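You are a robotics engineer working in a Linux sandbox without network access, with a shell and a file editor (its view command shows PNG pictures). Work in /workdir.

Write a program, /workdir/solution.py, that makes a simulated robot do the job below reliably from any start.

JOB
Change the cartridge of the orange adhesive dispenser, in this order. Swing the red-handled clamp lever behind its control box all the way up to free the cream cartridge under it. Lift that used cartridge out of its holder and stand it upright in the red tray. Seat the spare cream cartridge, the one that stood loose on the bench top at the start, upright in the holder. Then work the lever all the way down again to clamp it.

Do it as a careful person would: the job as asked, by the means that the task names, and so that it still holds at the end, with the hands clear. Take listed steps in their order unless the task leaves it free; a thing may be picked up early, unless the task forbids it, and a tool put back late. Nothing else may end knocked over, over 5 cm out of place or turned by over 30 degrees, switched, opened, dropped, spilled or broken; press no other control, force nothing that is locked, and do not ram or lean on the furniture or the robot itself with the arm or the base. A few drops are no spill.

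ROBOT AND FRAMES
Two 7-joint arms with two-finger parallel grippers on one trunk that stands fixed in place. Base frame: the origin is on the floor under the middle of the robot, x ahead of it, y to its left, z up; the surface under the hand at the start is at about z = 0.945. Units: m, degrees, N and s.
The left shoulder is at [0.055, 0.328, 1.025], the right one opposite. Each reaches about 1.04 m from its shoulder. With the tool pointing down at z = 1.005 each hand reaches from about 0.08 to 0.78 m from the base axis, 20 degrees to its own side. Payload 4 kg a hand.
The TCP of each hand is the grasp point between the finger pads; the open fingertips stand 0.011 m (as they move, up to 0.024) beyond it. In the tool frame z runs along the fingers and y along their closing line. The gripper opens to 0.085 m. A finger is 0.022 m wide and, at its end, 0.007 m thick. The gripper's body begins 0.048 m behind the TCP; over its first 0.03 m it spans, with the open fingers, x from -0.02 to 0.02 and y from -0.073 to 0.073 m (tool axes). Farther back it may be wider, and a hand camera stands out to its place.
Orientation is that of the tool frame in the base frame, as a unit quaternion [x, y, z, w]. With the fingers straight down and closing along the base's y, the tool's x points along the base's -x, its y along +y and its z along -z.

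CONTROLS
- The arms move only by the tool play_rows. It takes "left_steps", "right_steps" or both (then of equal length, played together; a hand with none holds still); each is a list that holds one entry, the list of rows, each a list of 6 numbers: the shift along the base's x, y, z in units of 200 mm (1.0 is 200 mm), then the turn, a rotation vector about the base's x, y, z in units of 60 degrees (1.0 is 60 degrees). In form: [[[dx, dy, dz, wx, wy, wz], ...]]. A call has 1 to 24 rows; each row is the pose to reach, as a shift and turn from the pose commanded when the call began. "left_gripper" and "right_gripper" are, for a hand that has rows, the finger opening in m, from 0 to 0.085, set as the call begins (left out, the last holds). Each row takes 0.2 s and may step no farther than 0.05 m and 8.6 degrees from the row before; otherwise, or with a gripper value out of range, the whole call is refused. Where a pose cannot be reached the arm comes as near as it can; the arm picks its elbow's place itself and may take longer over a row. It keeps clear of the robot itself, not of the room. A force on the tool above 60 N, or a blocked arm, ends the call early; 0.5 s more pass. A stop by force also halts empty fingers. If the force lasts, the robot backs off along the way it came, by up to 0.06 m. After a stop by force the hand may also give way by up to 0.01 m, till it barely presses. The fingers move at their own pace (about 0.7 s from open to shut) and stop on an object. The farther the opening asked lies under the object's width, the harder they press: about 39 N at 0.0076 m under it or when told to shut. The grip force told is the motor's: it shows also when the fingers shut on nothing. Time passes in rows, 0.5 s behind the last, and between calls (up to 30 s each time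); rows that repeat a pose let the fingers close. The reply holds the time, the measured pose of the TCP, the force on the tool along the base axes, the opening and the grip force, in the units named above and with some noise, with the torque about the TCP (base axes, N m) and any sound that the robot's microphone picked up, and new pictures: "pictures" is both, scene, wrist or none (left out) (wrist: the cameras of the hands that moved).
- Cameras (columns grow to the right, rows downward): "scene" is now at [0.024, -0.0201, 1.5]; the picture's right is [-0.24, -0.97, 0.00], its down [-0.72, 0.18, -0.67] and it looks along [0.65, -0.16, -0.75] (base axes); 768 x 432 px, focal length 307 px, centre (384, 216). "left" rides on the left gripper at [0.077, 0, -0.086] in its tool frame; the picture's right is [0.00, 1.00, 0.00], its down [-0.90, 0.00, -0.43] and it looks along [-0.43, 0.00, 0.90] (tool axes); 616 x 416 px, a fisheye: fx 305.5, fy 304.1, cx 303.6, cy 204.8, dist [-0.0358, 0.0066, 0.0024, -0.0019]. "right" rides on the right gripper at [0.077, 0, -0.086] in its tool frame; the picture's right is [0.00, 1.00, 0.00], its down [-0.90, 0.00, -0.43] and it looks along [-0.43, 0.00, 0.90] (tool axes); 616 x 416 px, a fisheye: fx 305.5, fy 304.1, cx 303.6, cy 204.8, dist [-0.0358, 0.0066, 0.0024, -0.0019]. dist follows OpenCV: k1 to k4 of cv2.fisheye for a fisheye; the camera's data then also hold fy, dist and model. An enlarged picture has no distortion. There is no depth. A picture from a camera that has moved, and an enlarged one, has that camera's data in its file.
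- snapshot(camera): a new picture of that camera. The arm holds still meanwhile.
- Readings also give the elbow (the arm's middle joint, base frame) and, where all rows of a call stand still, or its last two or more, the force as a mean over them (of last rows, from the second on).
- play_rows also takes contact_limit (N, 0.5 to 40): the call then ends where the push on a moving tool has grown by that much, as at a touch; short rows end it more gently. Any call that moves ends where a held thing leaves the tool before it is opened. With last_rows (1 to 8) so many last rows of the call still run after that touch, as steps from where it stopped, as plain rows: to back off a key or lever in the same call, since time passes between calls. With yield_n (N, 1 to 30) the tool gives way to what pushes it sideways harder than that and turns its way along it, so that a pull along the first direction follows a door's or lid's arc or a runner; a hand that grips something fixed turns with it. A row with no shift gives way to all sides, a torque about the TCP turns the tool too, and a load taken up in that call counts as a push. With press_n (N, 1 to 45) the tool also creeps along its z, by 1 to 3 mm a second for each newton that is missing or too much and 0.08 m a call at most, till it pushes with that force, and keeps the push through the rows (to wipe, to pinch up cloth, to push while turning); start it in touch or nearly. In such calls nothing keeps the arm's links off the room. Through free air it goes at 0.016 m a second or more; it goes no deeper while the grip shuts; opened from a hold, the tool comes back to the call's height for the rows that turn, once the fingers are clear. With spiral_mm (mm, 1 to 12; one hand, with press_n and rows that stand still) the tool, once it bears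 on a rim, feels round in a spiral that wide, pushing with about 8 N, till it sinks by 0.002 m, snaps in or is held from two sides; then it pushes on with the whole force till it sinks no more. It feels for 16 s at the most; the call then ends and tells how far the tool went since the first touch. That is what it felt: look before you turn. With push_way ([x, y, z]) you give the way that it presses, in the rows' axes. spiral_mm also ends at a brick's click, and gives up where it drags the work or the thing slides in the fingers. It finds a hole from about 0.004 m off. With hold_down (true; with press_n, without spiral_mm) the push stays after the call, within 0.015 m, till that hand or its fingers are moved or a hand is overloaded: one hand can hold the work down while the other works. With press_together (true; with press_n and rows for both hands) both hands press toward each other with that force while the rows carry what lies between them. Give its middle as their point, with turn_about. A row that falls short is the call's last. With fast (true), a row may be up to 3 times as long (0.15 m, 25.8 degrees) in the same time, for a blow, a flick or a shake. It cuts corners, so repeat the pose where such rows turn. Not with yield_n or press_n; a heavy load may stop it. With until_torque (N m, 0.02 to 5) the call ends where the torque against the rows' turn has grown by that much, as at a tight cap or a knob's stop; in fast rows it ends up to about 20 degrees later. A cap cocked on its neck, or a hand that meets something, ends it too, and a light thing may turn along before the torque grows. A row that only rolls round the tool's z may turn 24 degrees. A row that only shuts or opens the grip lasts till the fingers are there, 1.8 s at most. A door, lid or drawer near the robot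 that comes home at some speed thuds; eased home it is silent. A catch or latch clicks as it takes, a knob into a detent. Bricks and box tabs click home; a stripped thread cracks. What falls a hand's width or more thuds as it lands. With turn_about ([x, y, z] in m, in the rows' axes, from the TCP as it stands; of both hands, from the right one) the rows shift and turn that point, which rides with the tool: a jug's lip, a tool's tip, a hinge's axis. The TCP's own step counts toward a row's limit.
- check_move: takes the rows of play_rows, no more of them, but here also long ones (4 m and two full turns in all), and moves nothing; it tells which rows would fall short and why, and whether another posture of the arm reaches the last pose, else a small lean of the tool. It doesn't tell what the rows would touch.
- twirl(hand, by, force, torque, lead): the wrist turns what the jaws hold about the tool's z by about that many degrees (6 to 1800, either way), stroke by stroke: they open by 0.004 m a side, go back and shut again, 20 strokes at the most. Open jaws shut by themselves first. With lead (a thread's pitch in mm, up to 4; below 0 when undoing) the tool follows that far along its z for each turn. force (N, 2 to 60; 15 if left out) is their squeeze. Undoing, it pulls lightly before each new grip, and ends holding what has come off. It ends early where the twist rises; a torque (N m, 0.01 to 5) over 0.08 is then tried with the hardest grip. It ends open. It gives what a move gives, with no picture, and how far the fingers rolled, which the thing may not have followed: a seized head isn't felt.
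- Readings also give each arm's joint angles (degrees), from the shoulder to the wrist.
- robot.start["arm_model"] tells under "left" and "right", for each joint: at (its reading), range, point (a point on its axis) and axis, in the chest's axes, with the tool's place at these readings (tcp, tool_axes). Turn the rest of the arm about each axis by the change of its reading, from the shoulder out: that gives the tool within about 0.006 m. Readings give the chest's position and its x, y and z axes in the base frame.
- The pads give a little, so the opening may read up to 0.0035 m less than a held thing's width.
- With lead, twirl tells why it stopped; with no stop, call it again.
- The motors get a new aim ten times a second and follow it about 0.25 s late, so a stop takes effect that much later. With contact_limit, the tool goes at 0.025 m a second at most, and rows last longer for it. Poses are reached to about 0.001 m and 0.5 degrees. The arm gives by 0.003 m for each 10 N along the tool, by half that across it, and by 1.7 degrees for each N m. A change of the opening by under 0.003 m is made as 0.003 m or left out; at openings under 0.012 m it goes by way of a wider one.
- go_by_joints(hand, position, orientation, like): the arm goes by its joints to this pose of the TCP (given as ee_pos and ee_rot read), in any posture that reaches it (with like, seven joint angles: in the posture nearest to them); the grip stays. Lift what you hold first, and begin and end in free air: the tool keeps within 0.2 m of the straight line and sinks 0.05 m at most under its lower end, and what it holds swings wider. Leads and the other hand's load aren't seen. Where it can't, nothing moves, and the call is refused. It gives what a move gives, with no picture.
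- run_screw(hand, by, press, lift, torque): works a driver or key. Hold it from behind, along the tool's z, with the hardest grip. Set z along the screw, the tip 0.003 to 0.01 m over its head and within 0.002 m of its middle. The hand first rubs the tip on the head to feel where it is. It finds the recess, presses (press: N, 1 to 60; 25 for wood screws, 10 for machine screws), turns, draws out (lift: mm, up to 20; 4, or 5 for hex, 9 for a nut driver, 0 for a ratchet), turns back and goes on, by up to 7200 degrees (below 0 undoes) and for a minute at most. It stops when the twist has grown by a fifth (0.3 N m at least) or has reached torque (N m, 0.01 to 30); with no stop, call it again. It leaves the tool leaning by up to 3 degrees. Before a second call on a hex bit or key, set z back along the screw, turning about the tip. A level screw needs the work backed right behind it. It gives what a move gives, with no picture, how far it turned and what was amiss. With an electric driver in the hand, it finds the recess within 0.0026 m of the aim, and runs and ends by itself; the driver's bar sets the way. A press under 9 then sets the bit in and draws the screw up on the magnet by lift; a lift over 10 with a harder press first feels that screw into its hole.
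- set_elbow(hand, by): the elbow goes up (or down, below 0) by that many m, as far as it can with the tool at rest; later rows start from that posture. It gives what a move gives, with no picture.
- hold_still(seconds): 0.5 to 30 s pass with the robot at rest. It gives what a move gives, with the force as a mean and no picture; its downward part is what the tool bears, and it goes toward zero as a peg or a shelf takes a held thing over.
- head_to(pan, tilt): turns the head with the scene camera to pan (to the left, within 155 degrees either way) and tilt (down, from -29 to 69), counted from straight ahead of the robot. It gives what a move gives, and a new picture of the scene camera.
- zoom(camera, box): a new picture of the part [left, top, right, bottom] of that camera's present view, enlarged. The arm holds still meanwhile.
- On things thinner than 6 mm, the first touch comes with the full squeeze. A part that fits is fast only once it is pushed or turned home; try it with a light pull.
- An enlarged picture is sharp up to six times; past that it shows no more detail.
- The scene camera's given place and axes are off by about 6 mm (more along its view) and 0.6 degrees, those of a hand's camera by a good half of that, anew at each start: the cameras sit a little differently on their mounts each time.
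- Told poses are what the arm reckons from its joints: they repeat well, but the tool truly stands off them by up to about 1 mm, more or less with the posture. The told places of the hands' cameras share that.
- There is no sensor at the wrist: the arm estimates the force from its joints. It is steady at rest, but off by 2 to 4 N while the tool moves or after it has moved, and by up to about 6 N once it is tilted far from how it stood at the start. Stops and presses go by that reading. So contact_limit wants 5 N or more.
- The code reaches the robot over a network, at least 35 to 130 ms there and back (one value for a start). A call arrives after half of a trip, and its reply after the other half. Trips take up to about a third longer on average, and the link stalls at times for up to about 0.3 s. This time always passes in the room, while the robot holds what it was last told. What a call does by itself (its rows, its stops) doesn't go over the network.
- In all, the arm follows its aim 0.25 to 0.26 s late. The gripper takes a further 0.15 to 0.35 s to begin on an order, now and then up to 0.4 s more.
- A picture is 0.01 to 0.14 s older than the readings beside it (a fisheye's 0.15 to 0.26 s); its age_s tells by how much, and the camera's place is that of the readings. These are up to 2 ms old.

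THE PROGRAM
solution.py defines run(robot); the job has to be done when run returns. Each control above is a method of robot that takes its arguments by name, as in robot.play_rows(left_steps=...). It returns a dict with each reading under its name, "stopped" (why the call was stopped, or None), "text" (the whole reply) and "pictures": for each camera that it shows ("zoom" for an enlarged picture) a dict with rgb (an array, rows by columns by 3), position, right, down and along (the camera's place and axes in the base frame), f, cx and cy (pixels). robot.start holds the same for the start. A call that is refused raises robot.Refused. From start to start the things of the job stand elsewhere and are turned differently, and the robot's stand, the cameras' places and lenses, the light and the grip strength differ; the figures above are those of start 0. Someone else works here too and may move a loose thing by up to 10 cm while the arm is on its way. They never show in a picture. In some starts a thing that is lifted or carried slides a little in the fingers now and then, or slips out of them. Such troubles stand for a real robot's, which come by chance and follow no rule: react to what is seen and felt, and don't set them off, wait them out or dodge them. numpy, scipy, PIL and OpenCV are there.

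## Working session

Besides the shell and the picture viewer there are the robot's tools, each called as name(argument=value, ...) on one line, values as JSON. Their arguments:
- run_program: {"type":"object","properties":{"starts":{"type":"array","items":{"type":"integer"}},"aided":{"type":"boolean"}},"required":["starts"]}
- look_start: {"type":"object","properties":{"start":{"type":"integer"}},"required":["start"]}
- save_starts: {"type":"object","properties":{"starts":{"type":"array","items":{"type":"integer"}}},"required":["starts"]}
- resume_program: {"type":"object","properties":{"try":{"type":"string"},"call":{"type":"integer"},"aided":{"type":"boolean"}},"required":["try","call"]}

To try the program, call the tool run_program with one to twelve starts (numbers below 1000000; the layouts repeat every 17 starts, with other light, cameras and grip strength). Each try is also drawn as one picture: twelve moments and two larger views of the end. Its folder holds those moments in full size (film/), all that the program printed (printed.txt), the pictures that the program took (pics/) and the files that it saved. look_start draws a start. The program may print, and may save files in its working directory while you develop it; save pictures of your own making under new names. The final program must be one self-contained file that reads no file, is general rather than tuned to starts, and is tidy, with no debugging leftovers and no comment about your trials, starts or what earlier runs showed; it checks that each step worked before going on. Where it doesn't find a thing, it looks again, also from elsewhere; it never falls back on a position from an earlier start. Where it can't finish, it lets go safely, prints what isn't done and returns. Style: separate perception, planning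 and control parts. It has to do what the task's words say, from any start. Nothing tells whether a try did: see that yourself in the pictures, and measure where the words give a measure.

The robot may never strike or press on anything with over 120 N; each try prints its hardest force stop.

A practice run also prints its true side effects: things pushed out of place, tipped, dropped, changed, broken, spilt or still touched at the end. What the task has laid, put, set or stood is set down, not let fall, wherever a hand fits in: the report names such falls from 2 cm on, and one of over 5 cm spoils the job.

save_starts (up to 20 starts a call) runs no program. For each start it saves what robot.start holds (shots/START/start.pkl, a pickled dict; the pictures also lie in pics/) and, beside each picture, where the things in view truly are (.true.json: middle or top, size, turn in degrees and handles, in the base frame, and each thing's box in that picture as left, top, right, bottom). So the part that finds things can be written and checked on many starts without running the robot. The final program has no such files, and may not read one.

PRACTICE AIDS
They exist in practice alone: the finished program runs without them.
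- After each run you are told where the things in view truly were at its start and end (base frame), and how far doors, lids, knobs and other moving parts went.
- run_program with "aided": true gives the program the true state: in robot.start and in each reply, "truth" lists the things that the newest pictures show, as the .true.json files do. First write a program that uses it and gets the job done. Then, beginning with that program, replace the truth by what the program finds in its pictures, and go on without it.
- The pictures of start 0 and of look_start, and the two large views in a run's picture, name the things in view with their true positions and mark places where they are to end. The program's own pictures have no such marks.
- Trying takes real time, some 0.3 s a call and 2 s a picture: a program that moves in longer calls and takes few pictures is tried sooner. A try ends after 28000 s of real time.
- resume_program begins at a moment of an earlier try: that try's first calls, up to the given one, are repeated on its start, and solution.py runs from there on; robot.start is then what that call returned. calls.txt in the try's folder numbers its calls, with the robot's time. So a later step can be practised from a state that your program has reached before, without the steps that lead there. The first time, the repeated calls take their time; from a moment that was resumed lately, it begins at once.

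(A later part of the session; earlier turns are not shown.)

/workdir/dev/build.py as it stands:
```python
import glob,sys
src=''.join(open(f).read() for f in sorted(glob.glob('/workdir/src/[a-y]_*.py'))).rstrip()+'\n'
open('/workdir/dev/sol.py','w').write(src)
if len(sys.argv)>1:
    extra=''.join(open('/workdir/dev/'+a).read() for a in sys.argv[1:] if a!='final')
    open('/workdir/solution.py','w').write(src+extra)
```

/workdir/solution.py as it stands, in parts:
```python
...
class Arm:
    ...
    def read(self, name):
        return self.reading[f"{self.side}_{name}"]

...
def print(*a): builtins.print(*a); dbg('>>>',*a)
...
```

```bash
cd /workdir; cat src/c_perception.py
```

```text
# ======================================================================================
# Perception
# ======================================================================================

Fit = namedtuple("Fit", "value support points")


def ramp(values, zero, one):
    return np.clip((values - zero) / (one - zero), 0, 1)


class Palette:
    """Tells colours apart under the present light and colour cast, gauged on the green mat and the orange housing."""

    MAT, HOUSING_HUE = np.array([86, 136, 112]), 0.47

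    def __init__(self, rgb):
        pixels = cv2.blur(rgb.astype(np.float32), (3, 3)).reshape(-1, 3)
        mat = pixels[(pixels[:, 1] > 1.25 * pixels[:, 0]) & (pixels[:, 1] > 40)]
        self.gains = self.MAT / np.median(mat, axis=0) if len(mat) > 2000 else np.ones(3)
        red, _, depth, hue = self.shades(pixels)
        housing = hue[(red > 80) & (depth > 0.6) & (hue > 0.3) & (hue < 0.62)]
        self.hue_scale = self.HOUSING_HUE / np.median(housing) if len(housing) > 300 else 1.0

    def shades(self, rgb):
        """Balanced red and green, the depth of warm colours, and their hue from 0 (red) to 1 (yellow)."""
        red, green, blue = np.moveaxis(np.maximum(rgb * self.gains, 1).astype(np.float32), -1, 0)
        return red, green, 1 - blue / red, (green - blue) / np.maximum(red - blue, 1)

    def maps(self, rgb):
        """How much each pixel looks like the red parts, a cartridge's cap, and its pale body."""
        red, green, depth, hue = self.shades(rgb)
        hue, vivid = hue * np.float32(self.hue_scale), ramp(depth, 0.35, 0.5) * ramp(red, 30, 55)
        cap = ndimage.binary_opening(vivid * ramp(hue, 0.14, 0.22) * ramp(hue, 0.46, 0.38) > 0.5, np.ones((2, 2)))
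        cap = ndimage.binary_fill_holes(cv2.morphologyEx(cap.astype(np.uint8), cv2.MORPH_CLOSE, np.ones((7, 7))))
        glare = 0.25 * ramp(rgb.max(axis=-1), 205, 240)
        pale = (ramp(green / red - glare / 2, 1.22, 1.12) * ramp(depth + glare, -0.04, 0.06)
                * ramp(depth, 0.55, 0.42) * ramp(red, 50, 80))
        return {"red": vivid * ramp(hue, 0.22, 0.14), "cap": cv2.blur(cap.astype(np.float32), (3, 3)), "pale": pale}


def sample(image, pixels):
    """The image's values at fractional pixel positions."""
    flat = pixels.reshape(-1, 2).astype(np.float32)
    rows = np.resize(flat, (max(1, -(-len(flat) // 1024)), 1024, 2))
    values = cv2.remap(image, rows, None, cv2.INTER_LINEAR, borderMode=cv2.BORDER_REPLICATE)
    return values.reshape(-1, *image.shape[2:])[:len(flat)].reshape(pixels.shape[:-1] + image.shape[2:])


class View:
    """A picture of the hand camera, with the camera's pose and what is known to block its sight."""

    CELL = 4

    def __init__(self, picture, tool, opening, mount, palette):
        self.rgb = cv2.GaussianBlur(picture["rgb"].astype(np.float32), (0, 0), 0.6)
        self.colours = palette.maps(self.rgb)
        axes = np.column_stack([picture["right"], picture["down"], picture["along"]])
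        self.told = Pose(picture["position"], Rotation.from_matrix(axes).as_matrix())
        self.pose, self.tool = self.told.nudged(mount), tool
        self.focal = np.array([picture["f"], picture["fy"]])
        self.centre = np.array([picture["cx"], picture["cy"]]) - 0.5
        self.lens = np.array(picture["dist"])[::-1]
        rows, columns = np.mgrid[0:self.rgb.shape[0]:self.CELL, 0:self.rgb.shape[1]:self.CELL]
        self.cells = np.stack([columns, rows], axis=-1) + (self.CELL - 1) / 2
        self.depth = np.where(length((self.cells - self.centre) / self.focal) < 1.0, np.inf, 0)
        self.depth = self.behind(placed(fingers(opening) + PALM, tool)).depth

    def bend(self, theta):
        return 1 + theta ** 2 * np.polyval(self.lens, theta ** 2)

    def project(self, points, pose=None):
        local = (pose or self.pose).inverse()(points)
        theta = np.arctan2(length(local[..., :2]), local[..., 2])
        return unit(local[..., :2]) * (theta * self.bend(np.minimum(theta, 1.5)))[..., None] * self.focal + self.centre

    def rays(self, pixels):
        flat = (np.asarray(pixels, float) - self.centre) / self.focal
        theta = radius = length(flat)
        for _ in range(6):
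            theta = radius / self.bend(theta)
        return np.concatenate([unit(flat) * np.sin(theta)[..., None], np.cos(theta)[..., None]], axis=-1) @ self.pose.R.T

    def at_height(self, pixels, z):
        rays = self.rays(pixels)
        return self.pose.p + rays * ((z - self.pose.p[2]) / np.minimum(rays[..., 2], -1e-3))[..., None]

    def behind(self, parts):
        """The same view, with whatever lies behind these parts taken as hidden."""
        view, rays = copy.copy(self), self.rays(self.cells)
        for solid, pose in parts:
            entry = solid.entry(pose.inverse()(self.pose.p), rays @ pose.R)
            view.depth = np.minimum(view.depth, cv2.erode(entry, np.ones((3, 3))))
        return view

    def sees(self, points, pixels):
        size = np.array(self.rgb.shape[1::-1])
        column, row = np.moveaxis(np.clip(pixels, 0, size - 1).astype(int) // self.CELL, -1, 0)
        framed = np.all((pixels > 2) & (pixels < size - 3), axis=-1)
        return framed & (length(points - self.pose.p) < self.depth[row, column] + 0.004)

    def faces(self, point):
        """Whether the point is near enough, and near enough to the middle of the picture, to be seen well."""
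        sight = point - self.pose.p
        return length(sight) < 0.65 and angle_between(sight, self.pose.R[:, 2]) < 42

    def pixels_of(self, colour, stride):
        """A sparse set of the pixels that have this colour."""
        return np.argwhere(self.colours[colour][::stride, ::stride] > 0.6)[:, ::-1] * stride


def colour_score(views, probes, positions, R):
    """For a body turned by R at each position, how well its probes (points, colour, weight) show their colours."""
    total = 0
    for points, colour, weight in probes:
        spots = points @ R.T + positions[:, None]
        shown = count = 0
        for view in views:
            pixels = view.project(spots)
            seen = view.sees(spots, pixels)
            shown, count = shown + (sample(view.colours[colour], pixels) * seen).sum(axis=1), count + seen.sum(axis=1)
        total = total + weight * shown / (count + 0.15 * len(points))
    return total


def best_placements(views, probes, anchor, positions, rotations, count=1, spacing=0.02):
    """The best distinct poses among all rotations with the anchor point put at any of the positions."""
    if not len(positions):
        return []
    scores = np.array([colour_score(views, probes, positions - R @ anchor, R) for R in rotations])
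    top, found = scores.max(axis=0), []
    while len(found) < count and top.max() > 0.3:
        i = top.argmax()
        R = rotations[scores[:, i].argmax()]
        found.append(Pose(positions[i] - R @ anchor, R))
        top[length(positions - positions[i]) < spacing] = 0
    return found


def visible_edges(view, parts):
    """For each part, the edge points in sight, their pixels, outward normals and outline flags.

    The normals are longer than a pixel for near points, where a small error shows as a large one.
    """
    for solid, pose in parts:
        sight = unit(pose.inverse()(view.pose.p) - solid.edge_points)
        facing = np.array([np.sum(sight * solid.normals_a, axis=1), np.sum(sight * solid.normals_b, axis=1)])
        outline = (facing[0] > 0) != (facing[1] > 0)
        chosen = np.flatnonzero(outline | (solid.sharp & (facing.min(axis=0) > 0.15)))
        points = pose(solid.edge_points[chosen])
        pixels, rays = view.project(points), points - view.pose.p
        seen = view.sees(points, pixels)
        for other, where in parts:
            if other is not solid:
                seen &= other.entry(where.inverse()(view.pose.p), rays @ where.R) > 1
        chosen, pixels = chosen[seen], pixels[seen]
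        ahead = view.project(pose(solid.edge_points[chosen] + 1e-4 * solid.edge_ways[chosen]))
        normals = unit(ahead - pixels)[:, ::-1] * [1, -1]
        normals *= np.where(np.sum(normals * (pixels - view.project(pose(solid.middle))), axis=1) < 0, -1, 1)[:, None]
        yield solid.edge_points[chosen], pixels, normals * np.clip(0.22 / length(rays[seen]), 1, 3)[:, None], outline[chosen]


def edge_peaks(view, pixels, normals, outline, colour, reach):
    """Offsets and strengths (0 to 1) of the picture's edges along each normal."""
    steps = np.arange(-reach - 1, reach + 1.01, 0.5)
    line = pixels[:, None] + steps[:, None] * normals[:, None]
    along = (normals[:, ::-1] * [1, -1])[:, None]
    profile = sum(sample(view.rgb, line + side * along) for side in (-1.5, 0, 1.5)) / 3
    slope = length(profile[:, 2:] - profile[:, :-2]) / (ndimage.maximum_filter1d(length(profile), 13)[:, 1:-1] + 40)
    before, middle, after = slope[:, :-2], slope[:, 1:-1], slope[:, 2:]
    peak = (middle >= before) & (middle > after)
    offsets = steps[2:-2] + peak * 0.25 * (before - after) / np.minimum(before - 2 * middle + after, -1e-9)
    strength = peak * ramp(middle, 0.012, 0.06)
    if colour:
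        inside, outside = (sample(view.colours[colour], line[:, 2:-2] + side * normals[:, None]) for side in (-2, 2))
        strength = strength * (0.15 + 0.85 * inside) * (1 - 0.6 * outside * outline[:, None])
    return offsets, strength * np.where(outline, 1, 0.6)[:, None]


def fit_edges(views, parts_at, spread, reaches=(8, 5, 3, 2), mount=None):
    """Finds the parameters for which the model's edges fall on those of the pictures.

    parts_at turns parameters into placed solids, and spread tells how far from zero each may be.
    Given a mount, six more parameters correct how the camera sits on the hand.
    """
    own = len(spread)
    spread = np.array([*spread, *([0.003] * 3 + [0.35] * 3 if mount is not None else [])])
    x = np.concatenate([np.zeros(own), mount if mount is not None else []])
    support, count = 0.0, 0
    for reach in reaches:
        trials = [x, *(x + np.diag(spread) * 1e-3)]
        models = [parts_at(trial[:own]) for trial in trials]
        rows = []
        for view in views:
            cameras = [view.pose if mount is None else view.told.nudged(trial[own:]) for trial in trials]
            view.pose = cameras[0]
            for k, (points, pixels, normals, outline) in enumerate(visible_edges(view, models[0])):
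                if len(points):
                    gauge = 1e3 * normals / length(normals)[:, None] ** 2
                    slopes = [np.sum((view.project(model[k][1](points), camera) - pixels) * gauge, axis=1)
                              for model, camera in zip(models[1:], cameras[1:])]
                    peaks = edge_peaks(view, pixels, normals, outline, models[0][k][0].colour, reach)
                    rows.append((np.transpose(slopes), *peaks, outline))
        if not rows:
            return Fit(x, 0.0, 0)
        slopes, offsets, strength, outline = (np.concatenate(column) for column in zip(*rows))
        step = np.zeros(len(x))
        for width in np.geomspace(reach / 2, max(0.6, reach / 5), 10):
            near = strength * np.exp(-0.5 * ((offsets - (slopes @ step)[:, None]) / width) ** 2)
            share = near / (near.sum(axis=1, keepdims=True) + 0.2) / (8 * width)
            step = np.linalg.solve(slopes.T @ (slopes * share.sum(axis=1)[:, None]) + np.eye(len(x)),
                                   slopes.T @ (share * offsets).sum(axis=1) - x / spread)
        x = x + step * spread
        met = (ramp(strength, 0.1, 0.4) * (np.abs(offsets - (slopes @ step)[:, None]) < 1.2)).max(axis=1)
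        support, count = float(np.average(met, weights=np.where(outline, 1, 0.6))), len(met)
    return Fit(x, support, count)


def fit_pose(views, solids, guess, spread, about=np.zeros(3), reaches=(8, 5, 3, 2)):
    """Refines a body's pose; spread is for shifts along and turns about its axes, 0 to hold one."""
    free = np.flatnonzero(spread)

    def pose_at(x):
        return guess.shifted(guess.R @ about).nudged(x @ np.eye(6)[free]) @ Pose(-about)

    fit = fit_edges(views, lambda x: placed(solids, pose_at(x)), np.array(spread)[free], reaches)
    return fit._replace(value=pose_at(fit.value))


def spots_of(views, colour, heights, stride):
    """The points at these heights that have the colour in the views that show them."""
    spots = np.vstack([view.at_height(view.pixels_of(colour, stride), z) for view in views for z in heights])
    spots = np.unique(np.round(spots / 0.005), axis=0) * 0.005
    return spots[colour_score(views, [(np.zeros((1, 3)), colour, 1)], spots, np.eye(3)) > 0.6]


STATION_PROBES = [(PIVOT + HANDLE_MIDDLE + grid((-0.007, 0, 0.007), np.linspace(-0.03, 0.03, 7), [0]), "red", 1),
                  (PIVOT + HANDLE_MIDDLE + np.vstack([grid((-0.016, 0.016), (-0.02, 0, 0.02), [0]),
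                                                      grid((-0.004, 0, 0.004), (-0.04, 0.04), [0])]), "red", -1),
                  (grid([-0.028], (-0.02, 0, 0.02), (0.1, 0.11, 0.12)), "pale", 0.5)]


def fit_station(views, guess, mount):
    """The pose of the clamped, loaded dispenser and the camera's mounting error, fitted together."""
    def pose_at(x):
        return guess.nudged([*x[:3], 0, 0, x[3]])

    def parts_at(x):
        return placed(HOLDER + CARTRIDGE, pose_at(x)) + placed(LEVER, lever_pose(pose_at(x), 0))

    fit = fit_edges(views, parts_at, [0.015, 0.015, 0.015, 4], (12, 8, 5, 3, 3, 2), mount)
    return fit._replace(value=(pose_at(fit.value), fit.value[4:]))


def find_station(views):
    """The dispenser's pose, starting from the red handle of its lever; None if it is not in the views."""
    spots = spots_of(views, "red", np.arange(0.95, 1.17, 0.008), 4)
    yaws = [turn(Z, yaw) for yaw in range(-40, 41, 8)]
    for guess in best_placements(views, STATION_PROBES, PIVOT + HANDLE_MIDDLE, spots, yaws, count=5):
        fit = fit_station([view.behind(placed(CONTROL_BOX, guess)) for view in views], guess, np.zeros(6))
        if fit.support > 0.55 and fit.points > 200:
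            return fit.value[0]
    return None


def lever_angle(view, station):
    """The lever's angle, or None if its handle cannot be made out."""
    angles = np.arange(-6, LEVER_UP + 7)
    handle = HANDLE_MIDDLE + grid((-0.005, 0.005), np.linspace(-0.025, 0.025, 5), (-0.005, 0.005))
    levers = [lever_pose(station, angle) for angle in angles]
    rough = angles[np.argmax([colour_score([view], [(handle, "red", 1)], lever.p[None], lever.R)[0] for lever in levers])]
    fit = fit_edges([view], lambda x: placed(LEVER, lever_pose(station, rough + x[0])), [5], (12, 6, 3, 2))
    return rough + fit.value[0] if fit.support > 0.4 and fit.points > 20 else None


def rectangle(half_x, half_y, z):
    return np.vstack([grid(np.linspace(-half_x, half_x, 9), (-half_y, half_y), [z]),
                      grid((-half_x, half_x), np.linspace(-half_y, half_y, 7), [z])])


TRAY_PROBES = [(rectangle(0.088, 0.058, TRAY_RIM), "red", 1),
               (rectangle(0.108, 0.078, TRAY_RIM), "red", -0.7)]


def fit_tray(views, guess):
    fit = fit_pose(views, [TRAY], guess, [0.015, 0.015, 0, 0, 0, 8], reaches=(12, 8, 4, 3))
    return fit.value if fit.support > 0.5 and fit.points > 60 else None


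def find_tray(views, bench):
    """The tray's pose on the bench, or None."""
    red = np.vstack([view.at_height(view.pixels_of("red", 6), bench + TRAY_RIM / 2) for view in views])
    cells = np.unique(np.round(red[length(red[:, :2]) < 1.0] / 0.012), axis=0)
    middles = np.unique((cells[:, None] + grid((-4, 0, 4), (-4, 0, 4), [0])).reshape(-1, 3), axis=0) * 0.012
    middles[:, 2] = bench
    yaws = [turn(Z, yaw) for yaw in range(-90, 90, 10)]
    guesses = best_placements(views, TRAY_PROBES, np.zeros(3), middles, yaws, count=3)
    return next(filter(None, (fit_tray(views, guess) for guess in guesses)), None)


def rings(radius, heights):
    return np.array([turn(Z, angle) @ [radius, 0, z] for angle in range(0, 360, 60) for z in heights])


CARTRIDGE_PROBES = [(rings(0.024, (0.008, 0.05, 0.095, 0.12)), "pale", 0.7), (rings(0.009, [CAP_MIDDLE[2]]), "cap", 0.3)]
ON_ITS_FOOT = [0.01, 0.01, 0.002, 0, 0, 15]
ANY_WAY = [0.01, 0.01, 0.01, 10, 10, 15]


def fit_cartridge(views, guess, spread):
    """The best fit from the guess turned about its axis, or None if no cartridge is there."""
    fit = max((fit_pose(views, CARTRIDGE, guess @ Pose(R=turn(Z, roll)), spread, CARTRIDGE_MIDDLE, (12, 8, 5, 3, 2))
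               for roll in (0, -30, 30)), key=lambda fit: fit.support)
    coloured = colour_score(views, CARTRIDGE_PROBES[:1], fit.value.p[None], fit.value.R)[0] > 0.4
    return fit if fit.support > 0.5 and fit.points > 80 and coloured else None


def apart(one, other):
    """The distance between the middles of two cartridges."""
    return length(one(CARTRIDGE_MIDDLE) - other(CARTRIDGE_MIDDLE))


def find_cartridges(views, bench, fixtures, standing):
    """The poses of the cartridges in the views, clearest first: of those that stand on the bench, or of all."""
    if standing:
        heights, axes = [bench + CAP_MIDDLE[2]], [np.eye(3)]
    else:
        heights = bench + np.arange(0.02, 0.34, 0.008)
        axes = [turn(Z, heading) @ turn(Y, tilt) for tilt in range(0, 136, 15)
                for heading in np.linspace(0, 360, 1 + round(23 * np.sin(np.radians(tilt))), endpoint=False)]
    spots = spots_of(views, "cap", heights, 3)
    spots = spots[(clearance(spots, fixtures) > 0.004) & (length(spots[:, :2]) < 1.0)]
    guesses = best_placements(views, CARTRIDGE_PROBES, CAP_MIDDLE, spots, axes, count=10, spacing=0.025)
    fits = [fit_cartridge(views, Pose([*guess.p[:2], bench]), ON_ITS_FOOT) if standing
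            else fit_cartridge(views, guess, ANY_WAY) for guess in guesses]
    found = []
    for pose in (fit.value for fit in sorted(filter(None, fits), key=lambda fit: -fit.support)):
        body = pose(np.vstack([CARTRIDGE[0].edge_points, grid([0], [0], (0.03, 0.065, 0.1))]))
        others = fixtures + [part for other in found for part in placed(CARTRIDGE, other)]
        if body[:, 2].min() > bench - 0.012 and clearance(body, others).min() > -0.010:
            found.append(upright_if_nearly(pose))
    return found


def upright_if_nearly(pose):
    return Pose(pose.p, swing(pose.R[:, 2], Z) @ pose.R) if pose.tilt < 4 else pose


def find_grip(view, expected):
    """The held cartridge's pose in the tool frame, which may have slid or swung from the expected one; or None.

    Where something blocks the sight of it, the expected pose stands.
    """
    def fit_from(shift, slide, pitch):
        guess = view.tool @ Pose(shift * X, turn(Y, pitch)) @ expected @ Pose(-slide * Z)
        return fit_pose([view], CARTRIDGE, guess, [0.006, 0.006, 0.01, 5, 5, 5], CARTRIDGE_MIDDLE, (10, 6, 4, 2))

    if sum(len(points) for points, *_ in visible_edges(view, placed(CARTRIDGE, view.tool @ expected))) < 40:
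        return expected
    fit = fit_from(0, 0, 0)
    if fit.support < 0.75:
        starts = grid((-0.008, 0, 0.008), (-0.008, 0.008, 0.02), (-20, -10, 0, 10, 20))
        other = max((fit_from(*start) for start in starts), key=lambda fit: fit.support)
        fit = other if other.support > fit.support + 0.08 else fit
    return view.tool.inverse() @ fit.value if fit.support > 0.5 else None


class Scene:
    """What is known about the work place."""

    def __init__(self, station):
        self.station, self.lever, self.tray = station, 0.0, None
        self.cartridges = {"used": station}
        self.lost = set()

    @property
    def bench(self):
        return self.station.p[2] - SEAT_HEIGHT

    def housings(self):
        return placed([*CONTROL_BOX, *TURNTABLE, CURING_PLATE], self.station)

    def pockets(self):
        return placed(JAWS, self.station) + (placed(TRAY_WALLS, self.tray) if self.tray else [])

    def known_cartridges(self, without=None):
        return [part for name, pose in self.cartridges.items() if name != without and name not in self.lost
                for part in placed(CARTRIDGE, pose)]

    def obstacles(self, without=None):
        return (self.housings() + self.pockets() + self.known_cartridges(without) + placed(TRUNK, Pose())
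                + placed([SEAT, POST, *KEEP_OUT], self.station) + placed(LEVER, lever_pose(self.station, self.lever)))

    def in_place(self, name):
        """Whether the used cartridge stands in the tray, or the spare one in the holder."""
        pose = self.cartridges[name]
        if name in self.lost or pose.tilt > 5:
            return False
        if name == "spare":
            return bool(np.all(np.abs(self.station.inverse()(pose.p)) < 0.008))
        foot = self.tray.inverse()(pose.p)
        return bool(np.all(np.abs(foot[:2]) < TRAY_INSIDE - 0.02) and abs(foot[2] - TRAY_FLOOR) < 0.01)

    def update_tray(self, views):
        """Measures the tray anew, where it was or elsewhere in plain sight; tells whether it was seen."""
        views = [view.behind(self.known_cartridges()) for view in views]
        tray = (self.tray and fit_tray(views, self.tray)) or find_tray(views, self.bench)
        seen = tray is not None and any(view.faces(tray.p) for view in views)
        self.tray = tray if seen else self.tray
        return seen

    def new_cartridges(self, views, standing, without=None, besides=()):
        """The cartridges in the views, other than the known ones and those at the poses besides."""
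        known = self.known_cartridges(without) + [part for pose in besides for part in placed(CARTRIDGE, pose)]
        views = [view.behind(self.pockets() + known) for view in views]
        return find_cartridges(views, self.bench, self.housings() + known, standing)

    def update_cartridge(self, name, view):
        """Measures a cartridge anew, where it was or standing near by; tells whether it was seen."""
        old, sight = self.cartridges[name], view.behind(self.pockets() + self.known_cartridges(without=name))
        fit = fit_cartridge([sight], old, ON_ITS_FOOT if old.tilt < 1e-3 else ANY_WAY)
        poses = [fit.value] if fit else self.new_cartridges([view], standing=True, without=name)
        pose = next((pose for pose in poses if apart(pose, old) < 0.13), None)
        if pose:
            self.cartridges[name] = upright_if_nearly(pose)
        return pose is not None

    def identify(self, found):
        """Takes the found cartridges for the lost ones, each for the one that was last nearest to it."""
        pairings = [dict(zip(self.lost, poses)) for poses in itertools.permutations(found, len(self.lost))]
        self.cartridges.update(min(pairings, key=lambda pairing: sum(
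            length((pose.p - self.cartridges[name].p)[:2]) for name, pose in pairing.items())))
        self.lost.clear()
```

```bash
cd /workdir; cat src/d_planning.py
```

```text
# ======================================================================================
# Planning
# ======================================================================================

DOWN = np.diag([-1.0, 1.0, -1.0])
SHOULDER = np.array([0.055, -0.328, 1.025])
UPPER_ARM, FOREARM, WRIST_BEHIND_TCP = 0.421, 0.314, 0.31
SHORTEST_REACH, LONGEST_REACH, SHARPEST_BEND = 0.27, 0.727, 114
STANDOFF = 0.075        # the hand comes in and leaves along its fingers over this distance
HOVER = 0.06            # a cartridge is lifted and lowered straight over this height
AROUND_CARTRIDGE, CLOSE_AROUND_CARTRIDGE, AROUND_HANDLE, CAGING_HANDLE = 0.080, 0.066, 0.045, 0.023

# Ways to hold a cartridge: the fingers' slant to its axis, the height on it, how far the TCP stays back, a cost.
# All keep the cartridge's corners clear of the links behind the finger pads.
HOLDS = [(20, 0.112, 0, 0), (5, 0.112, 0, 0.4), (35, 0.111, 0.006, 0.5), (50, 0.110, 0.009, 1.0),
         (65, 0.108, 0.009, 1.0), (80, 0.090, 0.007, 1.2), (95, 0.085, 0.005, 1.6),
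         (80, 0.112, 0.007, 1.8), (95, 0.112, 0.005, 2.2), (110, 0.105, 0.011, 2.6),
         (65, 0.075, 0.014, 2.0), (80, 0.055, 0.007, 1.8), (95, 0.050, 0.005, 1.8), (110, 0.065, 0.011, 2.0),
         (80, 0.020, 0.007, 2.8), (100, 0.018, 0.007, 2.6), (115, 0.022, 0.009, 2.4), (130, 0.020, 0.009, 2.2),
         (145, 0.019, 0.006, 2.4), (160, 0.018, 0, 2.4), (175, 0.018, 0, 2.6)]
# The side that the hand comes from, how far askew to it, and which way round the hand is.
APPROACHES = grid(range(0, 360, 90), (0, -15, 15), (0, 180))
LIFTS = [Z] + [turn(Z, yaw) @ turn(Y, tilt) @ Z for tilt in (15, 35, 60) for yaw in range(0, 360, 45)]

# Where a cartridge may be set down, in order of preference; from the last two it is picked up anew.
WHERE_IT_BELONGS, STANDING_ASIDE, LYING_ASIDE = STAGES = range(3)
ROOM_AROUND = box((-0.048, 0.048), (-0.048, 0.048), (-0.02, 0.165), spacing=0.02).surface(0.03)

# The hand waits at `ready`, works at `work` and goes on to `after`; around that its fingers have this opening.
Plan = namedtuple("Plan", "ready work after opening")


def hand_rotation(yaw=0, lean=0, roll=0):
    """Fingers down, rolled about the vertical, leaning forward, and all that turned by yaw."""
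    return turn(Z, yaw) @ turn(Y, -lean) @ turn(Z, roll) @ DOWN


def heading(pose):
    return math.degrees(math.atan2(*(pose.p - SHOULDER)[1::-1]))


def attitude(pose):
    """The hand's lean (about x and y) and its spin, unwrapped so that no turn crosses the wrist's stop."""
    x, y, _ = way = pose.R[:, 2]
    lean, stop = unit(np.array([y, -x, 0])) * angle_between(way, -Z), heading(pose) + 40
    return np.array([*lean[:2], stop - (stop - Pose(R=turn(lean, -1) @ pose.R @ DOWN).yaw) % 360])


def pose_with(position, angles):
    """The hand's pose at a position with this attitude."""
    return Pose(position, turn([*angles[:2], 0], 1) @ turn(Z, angles[2]) @ DOWN)


def between(start, goal, step, turn_step):
    """Poses in even steps after start, up to the goal."""
    first, change = attitude(start), attitude(goal) - attitude(start)
    count = int(max(1, np.ceil(length(goal.p - start.p) / step), np.ceil(length(change) / turn_step)))
    return [pose_with(start.p + part * (goal.p - start.p), first + part * change)
            for part in np.arange(1, count + 1) / count]


def through(poses, step, turn_step):
    return [pose for start, goal in zip(poses, poses[1:]) for pose in between(start, goal, step, turn_step)]


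def stretch(pose):
    return pose.p - WRIST_BEHIND_TCP * pose.R[:, 2] - SHOULDER


def wrist_bend(pose):
    """The angle between the fingers and the forearm while the elbow is at its highest."""
    arm = stretch(pose)
    span, way = length(arm), unit(arm)
    along = (UPPER_ARM ** 2 - FOREARM ** 2 + span ** 2) / (2 * span)
    elbow = along * way + math.sqrt(max(0.0, UPPER_ARM ** 2 - along ** 2)) * unit(Z - way[2] * way)
    return angle_between(arm - elbow, pose.R[:, 2])


def overreach(pose):
    """By how much the arm's stretch or the wrist's bend passes its limit; a degree counts as 2 mm."""
    span = length(stretch(pose))
    return max(SHORTEST_REACH - span, span - LONGEST_REACH, 0.002 * (wrist_bend(pose) - SHARPEST_BEND))


def in_reach(pose):
    return overreach(pose) < 0 and -290 < attitude(pose)[2] - heading(pose) < 20


def retreat(pose):
    """The pose drawn back along the fingers, as far as the reach allows."""
    poses = (pose.backed(part * STANDOFF) for part in (1, 0.7, 0.4))
    return next((back for back in poses if overreach(back) < 0.004), pose)


def raised(pose, height):
    """The pose at that height, drawn toward the shoulder as far as the reach demands."""
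    inward = -unit(stretch(pose) * [1, 1, 0])
    poses = [Pose([*pose.p[:2], height] + distance * inward, pose.R) for distance in np.arange(0, 0.2, 0.005)]
    return next((pose for pose in poses if overreach(pose) < -0.002), poses[0])


def strain(pose, start):
    """A cost for the hand's attitude: far from the easy one, or from that at the start."""
    angles, easy = attitude(pose), np.array([0, -20, heading(pose) - 35])
    return length(angles - easy) / 120 + length(angles - attitude(start)) / 240


@functools.cache
def hand_points(opening):
    return np.vstack([solid.surface() for solid in fingers(opening) + PALM + HAND_FITTINGS])


def load_points(grip, slides=(0,)):
    """Points on the held cartridge, also where it would be after sliding this far."""
    return np.vstack([grip(CARTRIDGE_POINTS - slide * Z) for slide in slides])


class Space:
    """The room that points which ride with the hand have among the obstacles."""

    AMPLE, CELL = 0.03, 0.04

    def __init__(self, points, obstacles):
        cells, cell_of = np.unique(np.round(points / self.CELL), axis=0, return_inverse=True)
        self.points, self.cells, self.cell_of = points, cells * self.CELL, cell_of.ravel()
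        self.obstacles = obstacles

    def rooms(self, poses):
        """The clearance at each pose from each obstacle, told up to what is ample."""
        R, p = np.array([pose.R for pose in poses]), np.array([pose.p for pose in poses])
        cells = self.cells @ R.transpose(0, 2, 1) + p[:, None]
        rooms = np.full((len(self.obstacles), len(poses)), self.AMPLE)
        for least, (solid, where) in zip(rooms, self.obstacles):
            near = solid.distance((cells - where.p) @ where.R) < self.AMPLE + self.CELL
            if near.any():
                i, j = np.nonzero(near[:, self.cell_of])
                points = np.einsum("nab,nb->na", R[i], self.points[j]) + p[i]
                np.minimum.at(least, i, solid.distance((points - where.p) @ where.R))
        return rooms.T

    def room(self, poses):
        return self.rooms(poses).min()


def explore(start, goal, passable, rounds=500):
    """A way through a narrow place, by two random trees of passable steps that grow toward each other; or None."""
    def state(pose):
        return np.array([*pose.p, *attitude(pose) / 300])

    def grow(tree, aim, stride):
        """Adds steps toward the aim while they are passable; tells whether it got there."""
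        last = int(np.argmin(length(np.array([node for node, _ in tree]) - aim)))
        node, way = tree[last]
        for _ in range(stride):
            node = node + (aim - node) * min(1.0, 0.03 / max(length(aim - node), 1e-9))
            way = [*way, pose_with(node[:3], 300 * node[3:])]
            if not passable(way[-2:]):
                return False
            tree.append((node, way))
            if length(aim - node) < 1e-6:
                return True
        return False

    random, trees = np.random.default_rng(0), [[(state(pose), [pose])] for pose in (start, goal)]
    for turn_of in range(rounds):
        one, other = trees[turn_of % 2], trees[1 - turn_of % 2]
        size, aim = len(one), one[random.integers(len(one))][0] + random.normal([0, 0, 0.05, 0, 0, 0], 0.06)
        grow(one, aim, 4)
        if len(one) > size and grow(other, one[-1][0], 60):
            way, short = trees[0][-1][1] + trees[1][-1][1][-2::-1], [start]
            while len(way) > 1:
                skip = next(i for i in range(len(way) - 1, 0, -1) if i == 1 or passable([way[0], way[i]]))
                way = way[skip:]
                short.append(way[0])
            return short
    return None


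def routes(start, goal, space, floor):
    """Ways to the goal, roomy and low ones first. Away from their ends they keep above the floor height."""
    ends, tolerated = space.rooms([start, goal]), max(0.0, overreach(start), overreach(goal)) + 0.002

    def passable(way, margin):
        poses = through(way, 0.015, 6)
        from_ends = np.array([pose.p for pose in poses]) - [[start.p], [goal.p]]
        midway = length(from_ends[..., :2]).min(axis=0) > 0.12
        needed = np.minimum(margin, (ends[:, None] + 0.1 * length(from_ends)[..., None]).min(axis=0) - 0.003)
        return (all(overreach(pose) < tolerated for pose in poses) and np.all(space.rooms(poses) > needed)
                and all(pose(space.points)[:, 2].min() > floor for pose in itertools.compress(poses, midway)))

    heights = max(start.p[2], goal.p[2]) + np.arange(0, 0.25, 0.015)
    ways = [[start, goal]] + [[start, raised(start, z), raised(goal, z), goal] for z in heights]
    if length((goal.p - start.p)[:2]) > 0.1:
        ways = [way for way in ways if all(pose(space.points)[:, 2].min() > floor for pose in way[1:-1] or way)]
    for margin in (0.022, 0.012):
        yield from (way[1:] for way in ways if passable(way, margin))
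    for margin in (0.012, 0.003):
        way = explore(start, goal, functools.partial(passable, margin=margin))
        if way:
            yield way[1:]


def viewpoints(scene, target, start, space, lowest):
    """Hand poses that show the target, steep and easy ones first."""
    options = []
    for lean, roll, distance in grid((0, 15, 30, 45), (0, -45, -90, -135, -180), (0.34, 0.42, 0.50)):
        R = hand_rotation(heading(Pose(target)) / 3, lean, roll)
        sight = R @ CAMERA_SIGHT
        tool = Pose(target - distance * sight - R @ CAMERA_PLACE, R)
        if tool.p[2] > lowest and in_reach(tool):
            hidden = clearance(target - np.outer(np.arange(0.03, 0.3, 0.01), sight), scene.housings()).min() < 0
            options.append((angle_between(sight, -Z) / 25 + strain(tool, start) + 3 * distance + 2 * hidden, tool))
    return (tool for tool in cheapest_first(options) if space.room([tool]) > 0.025)


def cheapest_first(options):
    return [choice for _, choice in sorted(options, key=lambda option: option[0])]


def on_handle(station, angle):
    """The hand's pose with the fingers round the lever's handle; it leans further where the reach is short."""
    handle = lever_pose(station, angle)(HANDLE_MIDDLE - 0.009 * Y)
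    poses = [Pose(handle, hand_rotation(station.yaw, 42 + 0.04 * angle + extra, -90)).backed(0.006) for extra in range(20)]
    return next((pose for pose in poses if length(stretch(pose)) < LONGEST_REACH), poses[-1])


def destinations(scene, name, stage, origin):
    """Poses at this stage for the cartridge that is taken from the origin, each with a cost."""
    if stage == WHERE_IT_BELONGS and name == "spare":
        return [(0, scene.station @ Pose(R=turn(Z, yaw))) for yaw in range(0, 360, 90)]
    if stage == WHERE_IT_BELONGS:
        return [(0, scene.tray @ Pose(TRAY_FLOOR * Z, turn(Z, yaw))) for yaw in range(0, 360, 10)]
    obstacles, options = scene.obstacles(without=name) + placed([TRAY], scene.tray), []
    for spot in scene.station(FREE_BENCH):
        if stage == STANDING_ASIDE:
            poses = [Pose(spot, turn(Z, yaw)) for yaw in (0, 30, 60)]
        else:
            poses = [Pose(spot + CARTRIDGE_WIDTH / 2 * Z, turn(Z, heading(Pose(spot)) + yaw) @ turn(Y, -90))
                     @ Pose(-CARTRIDGE_MIDDLE) for yaw in (-70, -35, 0, 35, 70)]
        for pose in poses:
            if clearance(np.maximum(pose(ROOM_AROUND), [-1, -1, spot[2] + 0.015]), obstacles).min() > 0:
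                cost = 2 * length((spot - origin)[:2]) + 4 * max(0, length(spot - SHOULDER) - 0.55)
                options += [(cost, pose @ Pose(R=turn(Z, roll))) for roll in range(0, 360, 90)]
    return options


def placings(space, grip, start, targets):
    """Plans to set down the cartridge, held with this grip, at one of the targets; the best first."""
    options = [(cost, target @ grip.inverse()) for cost, target in targets]
    options = [(cost + strain(tool, start), tool) for cost, tool in options if tool.R[2, 2] < 0.1 and in_reach(tool)]
    plans = [Plan(tool.shifted(HOVER * Z), tool, tool.backed(STANDOFF), AROUND_CARTRIDGE) for tool in cheapest_first(options)]
    tight = []
    for plan in (plan for plan in plans if in_reach(plan.ready) and in_reach(plan.after)):
        room = space.room([plan.ready, *through(plan[:3], 0.03, 10)])
        if room > 0.012:
            yield plan
        elif room > 0.003:
            tight.append(plan)
    yield from tight


def squared(grip):
    """The cartridge's pose in the tool frame once the fingers have centred it and lie flat on its sides."""
    side = max([*grip.R[:, :2].T, *-grip.R[:, :2].T], key=lambda normal: normal[1])
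    turned = Pose(R=swing(side, Y)) @ grip
    return turned.shifted(-turned.p[1] * Y)


def holding(hold, yaw, roll):
    """The hand's pose in the cartridge's frame."""
    slant, height, back, _ = hold
    return Pose(height * Z, hand_rotation(yaw, slant, roll)).backed(back)


def lift_off(tool, cartridge, obstacles):
    """Where the hand can draw the cartridge straight away from what it rests on; or None."""
    grip = squared(tool.inverse() @ cartridge)
    space = Space(np.vstack([hand_points(CARTRIDGE_WIDTH), load_points(grip)]), obstacles)
    needed = np.minimum(space.rooms([tool]) - 0.002, 0.002)
    for distance, way in itertools.product((HOVER, HOVER / 2), LIFTS):
        lift = [tool.shifted(part * distance * way) for part in (0.15, 0.3, 0.5, 0.75, 1)]
        if in_reach(lift[-1]):
            rooms = space.rooms(lift)
            if np.all(rooms > needed) and rooms[-1].min() > -0.002:
                return lift[-1]
    return None


def graspings(scene, name, start, tried):
    """Plans to pick up a cartridge: first those after which it can go straight to where it belongs.

    Hand poses that are askew, may brush something, or are like those that were tried in vain come later.
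    """
    cartridge, obstacles = scene.cartridges[name], scene.obstacles(without=name)
    spaces = {opening: Space(hand_points(opening), obstacles) for opening in (AROUND_CARTRIDGE, CLOSE_AROUND_CARTRIDGE)}
    targets = functools.cache(lambda stage: destinations(scene, name, stage, cartridge.p))

    @functools.cache
    def leads_to(stage, hold, roll):
        return any(placings(spaces[AROUND_CARTRIDGE], holding(hold, 0, roll).inverse(), start, targets(stage)))

    options = []
    for hold, (face, askew, roll) in itertools.product(HOLDS, APPROACHES):
        tool = cartridge @ holding(hold, face + askew, roll)
        ready = retreat(tool)
        if tool.R[2, 2] > -0.4 or ready is tool or not in_reach(tool) or spaces[AROUND_CARTRIDGE].room([ready]) < 0.002:
            continue
        repeats = sum(tool.near(other, 0.02, 8) for other in tried)
        for opening in spaces if askew == 0 else [AROUND_CARTRIDGE]:
            room = spaces[opening].room([tool, *between(tool, ready, 0.02, 10)])
            if room > -0.004:
                cost = hold[3] + abs(askew) / 15 + 70 * (AROUND_CARTRIDGE - opening) + 150 * max(0, 0.008 - room)
                doubt = repeats + int(room < 0) + int(askew != 0)
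                options.append((cost + strain(tool, start), (doubt, hold, roll, Plan(ready, tool, None, opening))))
    options = cheapest_first(options)
    for level, stage in itertools.product(sorted({option[0] for option in options}), STAGES):
        for doubt, hold, roll, plan in options:
            if doubt == level and leads_to(stage, hold, roll):
                after = lift_off(plan.work, cartridge, obstacles)
                if after:
                    yield plan._replace(after=after)
```

```bash
cd /workdir/dev; python build.py final; wc -l ../solution.py; ls ../runs | tail -15; python - <<'E'
import ast,re
s=open('/workdir/solution.py').read()
t=ast.parse(s)
names=set()
for n in ast.walk(t):
    if isinstance(n,(ast.FunctionDef,ast.ClassDef)): names.add(n.name)
for n in t.body:
    if isinstance(n,ast.Assign):
        for m in ast.walk(n):
            if isinstance(m,ast.Name) and isinstance(m.ctx,ast.Store): names.add(m.id)
    if isinstance(n,(ast.Import,ast.ImportFrom)):
        for a in n.names: names.add(a.asname or a.name)
print('used once:',[n for n in names if len(re.findall(r'\b'+n+r'\b',s))<2])
print('longest',max(len(l) for l in s.splitlines()), sum(len(l)>120 for l in s.splitlines()))
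E
grep -n -B14 -A8 'slipped' ../runs/019_*119*/out.txt | cut -c1-230
```

```text
1474 ../solution.py
014_start109
014_start110
014_start111
019_start105
019_start112
019_start113
019_start114
019_start115
019_start116
019_start117
019_start118
019_start119
019_start120
019_start121
019_start122
used once: ['run', '__matmul__', 'LYING_ASIDE', '__call__']
longest 126 8
38-   play t86.0 n2 {'right_gripper': 0.08} p[0.7012, -0.1703, 1.2447] F[2.8, 1.7, -1.1] w0.0804/0.0 q[26, 19, 8, 65, 14, 53, 67]  
39-   play t91.2 n20  p[0.6194, -0.1275, 1.2277] F[0.9, 0.0, 2.2] w0.0804/0.0 q[21, 31, -9, 35, 14, 96, 156]  
40-   play t92.8 n5  p[0.6352, -0.1199, 1.0615] F[2.8, 1.6, 1.3] w0.0804/0.0 q[19, 29, -8, 68, 14, 65, 150]  
41-  look 8 [ 0.635  -0.1195  1.0607] a[ -0. -20.   0.]  | T 
42-   update_cartridge True 0.1s {'used': ([0.6603, -0.12, 0.9514], 0, 0), 'spare': ([0.365, -0.1645, 0.933], 0, 43)}
43-   play t95.5 n1  p[0.6348, -0.1206, 1.0621] F[2.4, 2.0, 0.6] w0.0804/0.2 q[19, 29, -8, 68, 14, 65, 150]  
44-   play t99.3 n16 {'contact_limit': 10} p[0.6603, -0.1205, 0.9894] F[0.9, 1.4, 0.5] w0.0804/0.0 q[18, 35, -8, 73, 15, 55, 149]  
45-  look 9 [ 0.66   -0.1202  0.99  ] a[  0. -20.   0.]  | T 
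46-   play t102.8 n2 {'right_gripper': 0.0} p[0.66, -0.1203, 0.99] F[1.4, 1.8, 0.5] w0.056/21.8 q[18, 34, -8, 73, 15, 55, 149]  
47-   play t107.2 n13 {'contact_limit': 25} p[0.6611, -0.1189, 1.0514] F[2.1, 0.2, -2.8] w0.0556/21.3 q[18, 33, -9, 64, 15, 66, 151]  
48-  look 10 [ 0.6611 -0.119   1.0511] a[ -0. -20.   0.] | held [0.0368 0.0037 0.1447] tilt 6.3 | T 
49-put used
50-   play t118.0 n19 {'contact_limit': 20} p[0.6375, -0.1288, 1.2394] F[0.9, 1.7, -3.2] w0.0556/21.5 q[21, 36, -10, 23, 16, 103, 158]  
51-   play t121.1 n19  p[0.3287, 0.0559, 1.2383] F[1.7, 1.4, 3.2] w0.0/16.4 q[51, 18, -19, 53, 18, 101, 137] stopped in row 11 (right hand): the held thing left the tool; the commanded pose is now the measured one 
52:>>> Setback: the cartridge slipped out of the fingers.
53-free_hand
54-let_go
55-   play t122.9 n2 {'right_gripper': 0.08} p[0.3285, 0.0558, 1.2385] F[2.0, 1.2, 2.6] w0.0804/0.0 q[51, 18, -19, 53, 18, 101, 136]  
56-   play t124.2 n3  p[0.3153, 0.0523, 1.2887] F[2.9, 1.1, -1.4] w0.0804/0.0 q[55, 20, -19, 39, 21, 113, 138]  
57-go_home
58-   play t126.7 n8  p[0.3491, -0.2205, 1.2354] F[2.1, 2.5, 1.5] w0.0804/0.0 q[24, -5, -2, 77, 6, 100, 145]  
59-   go_b t127.6 n0  p[0.3504, -0.2195, 1.2355] F[1.5, 1.7, 0.5] w0.0804/0.0 q[24, -4, -2, 77, 6, 100, 145]  
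60-search
```

run_program(starts=[130,131])

```text
start 130: the program ran to its end; ended at 199 s after 132 calls; force stops 0; side effects: none; picture: runs/020_start130/film.png
truly, at the start (base frame, m): adhesive coupling lever middle [0.644, -0.083, 1.05], turned to 100.1 degrees (shut 0.0, open 103.0); adhesive cartridge middle [0.66, -0.07, 0.953], turned -90.0 degrees; hold tray top [0.276, 0.176, 0.864], turned 120.0 degrees; adhesive cartridge middle [0.263, -0.114, 0.932], turned 105.0 degrees; adhesive holder top [0.66, -0.07, 0.88], turned -90.0 degrees; curing plate heat dial middle [0.309, -0.33, 0.902], turned to -0.0 degrees (shut 0.0, open 180.0); adhesive dispenser dose button middle [0.42, -0.125, 0.915], slid to -0.0 (shut 0.0, open 0.005); parts tray middle [0.276, 0.176, 0.88], turned 120.0 degrees; adhesive turntable middle [0.56, 0.12, 0.929], turned to 0.0 degrees (shut 0.0, open 360.0); adhesive dispenser power switch middle [0.419, -0.045, 0.908], turned to 90.0 degrees (shut 0.0, open 90.0); pleating machine crank middle [0.53, 0.665, 1.026], turned to 0.0 degrees (shut 0.0, open 360.0); pleat pack middle [0.491, -0.641, 0.915], turned 90.0 degrees; filter end cap middle [0.335, -0.64, 0.867], turned 90.0 degrees; pleating roller carriage middle [0.53, 0.68, 0.938], slid to -0.0 (shut 0.0, open 0.012); pleating roller middle [0.53, 0.68, 0.938], turned to 0.0 degrees (shut 0.0, open 360.0)
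truly, at the end (base frame, m): adhesive coupling lever middle [0.644, -0.083, 1.05], turned to 100.1 degrees (shut 0.0, open 103.0); adhesive cartridge middle [0.277, 0.177, 0.936], turned -69.0 degrees; hold tray top [0.276, 0.176, 0.864], turned 120.0 degrees; adhesive cartridge middle [0.66, -0.07, 0.952], turned 90.0 degrees; adhesive holder top [0.66, -0.07, 0.88], turned -90.0 degrees; adhesive dispenser dose button middle [0.42, -0.125, 0.915], slid to -0.0 (shut 0.0, open 0.005); curing plate heat dial middle [0.309, -0.33, 0.902], turned to -0.0 degrees (shut 0.0, open 180.0); adhesive dispenser power switch middle [0.419, -0.045, 0.908], turned to 90.0 degrees (shut 0.0, open 90.0)
truly, parts that move: adhesive coupling lever turns from 0 (shut) to 103 (open) degrees: 100.1 at the start, -0 to 100.1 on the way, 100.1 at the end; curing plate heat dial turns from 0 (shut) to 180 (open) degrees: -0 at the start, -0 to -0 on the way, -0 at the end; adhesive dispenser dose button slides from 0 (shut) to 5 (open) mm: -0 at the start, -0 to -0 on the way, -0 at the end; adhesive turntable turns from 0 (shut) to 360 (open) degrees: 0 at the start, 0 to 0 on the way, 0 at the end; adhesive dispenser power switch turns from 0 (shut) to 90 (open) degrees: 90 at the start, 90 to 90 on the way, 90 at the end; pleating machine crank turns from 0 (shut) to 360 (open) degrees: 0 at the start, 0 to 0 on the way, 0 at the end; pleating roller carriage slides from 0 (shut) to 12 (open) mm: -0 at the start, -0 to -0 on the way, -0 at the end; pleating roller turns from 0 (shut) to 360 (open) degrees: 0 at the start, 0 to 0 on the way, 0 at the end
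The cartridge is changed and clamped.

start 131: the program ran to its end; ended at 679 s after 558 calls; force stops 0; side effects: none; picture: runs/020_start131/film.png
truly, at the start (base frame, m): adhesive coupling lever middle [0.644, -0.083, 1.05], turned to 100.1 degrees (shut 0.0, open 103.0); adhesive cartridge middle [0.66, -0.07, 0.953], turned -90.0 degrees; hold tray top [0.254, 0.292, 0.864], turned -87.0 degrees; adhesive cartridge middle [0.252, -0.114, 0.932], turned 14.0 degrees; adhesive holder top [0.66, -0.07, 0.88], turned -90.0 degrees; curing plate heat dial middle [0.309, -0.33, 0.902], turned to -0.0 degrees (shut 0.0, open 180.0); parts tray middle [0.254, 0.292, 0.88], turned -87.0 degrees; adhesive dispenser dose button middle [0.42, -0.125, 0.915], slid to -0.0 (shut 0.0, open 0.005); adhesive turntable middle [0.56, 0.12, 0.929], turned to 0.0 degrees (shut 0.0, open 360.0); adhesive dispenser power switch middle [0.419, -0.045, 0.908], turned to 90.0 degrees (shut 0.0, open 90.0); pleating machine crank middle [0.53, 0.665, 1.026], turned to 0.0 degrees (shut 0.0, open 360.0); pleat pack middle [0.491, -0.641, 0.915], turned 90.0 degrees; filter end cap middle [0.255, -0.64, 0.867], turned 90.0 degrees; pleating roller carriage middle [0.53, 0.68, 0.938], slid to -0.0 (shut 0.0, open 0.012); pleating roller middle [0.53, 0.68, 0.938], turned to 0.0 degrees (shut 0.0, open 360.0)
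truly, at the end (base frame, m): adhesive coupling lever middle [0.644, -0.083, 1.05], turned to 100.1 degrees (shut 0.0, open 103.0); adhesive cartridge middle [0.254, 0.292, 0.936], turned -57.0 degrees; hold tray top [0.254, 0.292, 0.864], turned -87.0 degrees; adhesive cartridge middle [0.659, -0.071, 0.952], turned 0.0 degrees; adhesive holder top [0.66, -0.07, 0.88], turned -90.0 degrees; adhesive dispenser dose button middle [0.42, -0.125, 0.915], slid to -0.0 (shut 0.0, open 0.005); curing plate heat dial middle [0.309, -0.33, 0.902], turned to -0.0 degrees (shut 0.0, open 180.0); adhesive dispenser power switch middle [0.419, -0.045, 0.908], turned to 90.0 degrees (shut 0.0, open 90.0)
truly, parts that move: adhesive coupling lever turns from 0 (shut) to 103 (open) degrees: 100.1 at the start, -0 to 100.1 on the way, 100.1 at the end; curing plate heat dial turns from 0 (shut) to 180 (open) degrees: -0 at the start, -0 to -0 on the way, -0 at the end; adhesive dispenser dose button slides from 0 (shut) to 5 (open) mm: -0 at the start, -0 to -0 on the way, -0 at the end; adhesive turntable turns from 0 (shut) to 360 (open) degrees: 0 at the start, 0 to 0 on the way, 0 at the end; adhesive dispenser power switch turns from 0 (shut) to 90 (open) degrees: 90 at the start, 90 to 90 on the way, 90 at the end; pleating machine crank turns from 0 (shut) to 360 (open) degrees: 0 at the start, 0 to 0 on the way, 0 at the end; pleating roller carriage slides from 0 (shut) to 12 (open) mm: -0 at the start, -0 to -0 on the way, -0 at the end; pleating roller turns from 0 (shut) to 360 (open) degrees: 0 at the start, 0 to 0 on the way, 0 at the end
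Setback: the used cartridge does not go down into its place.
Setback: the used cartridge does not go down into its place.
Setback: the used cartridge does not go down into its place.
Setback: the used cartridge does not go down into its place.
Setback: the used cartridge does not go down into its place.
The cartridge is changed and clamped.
```

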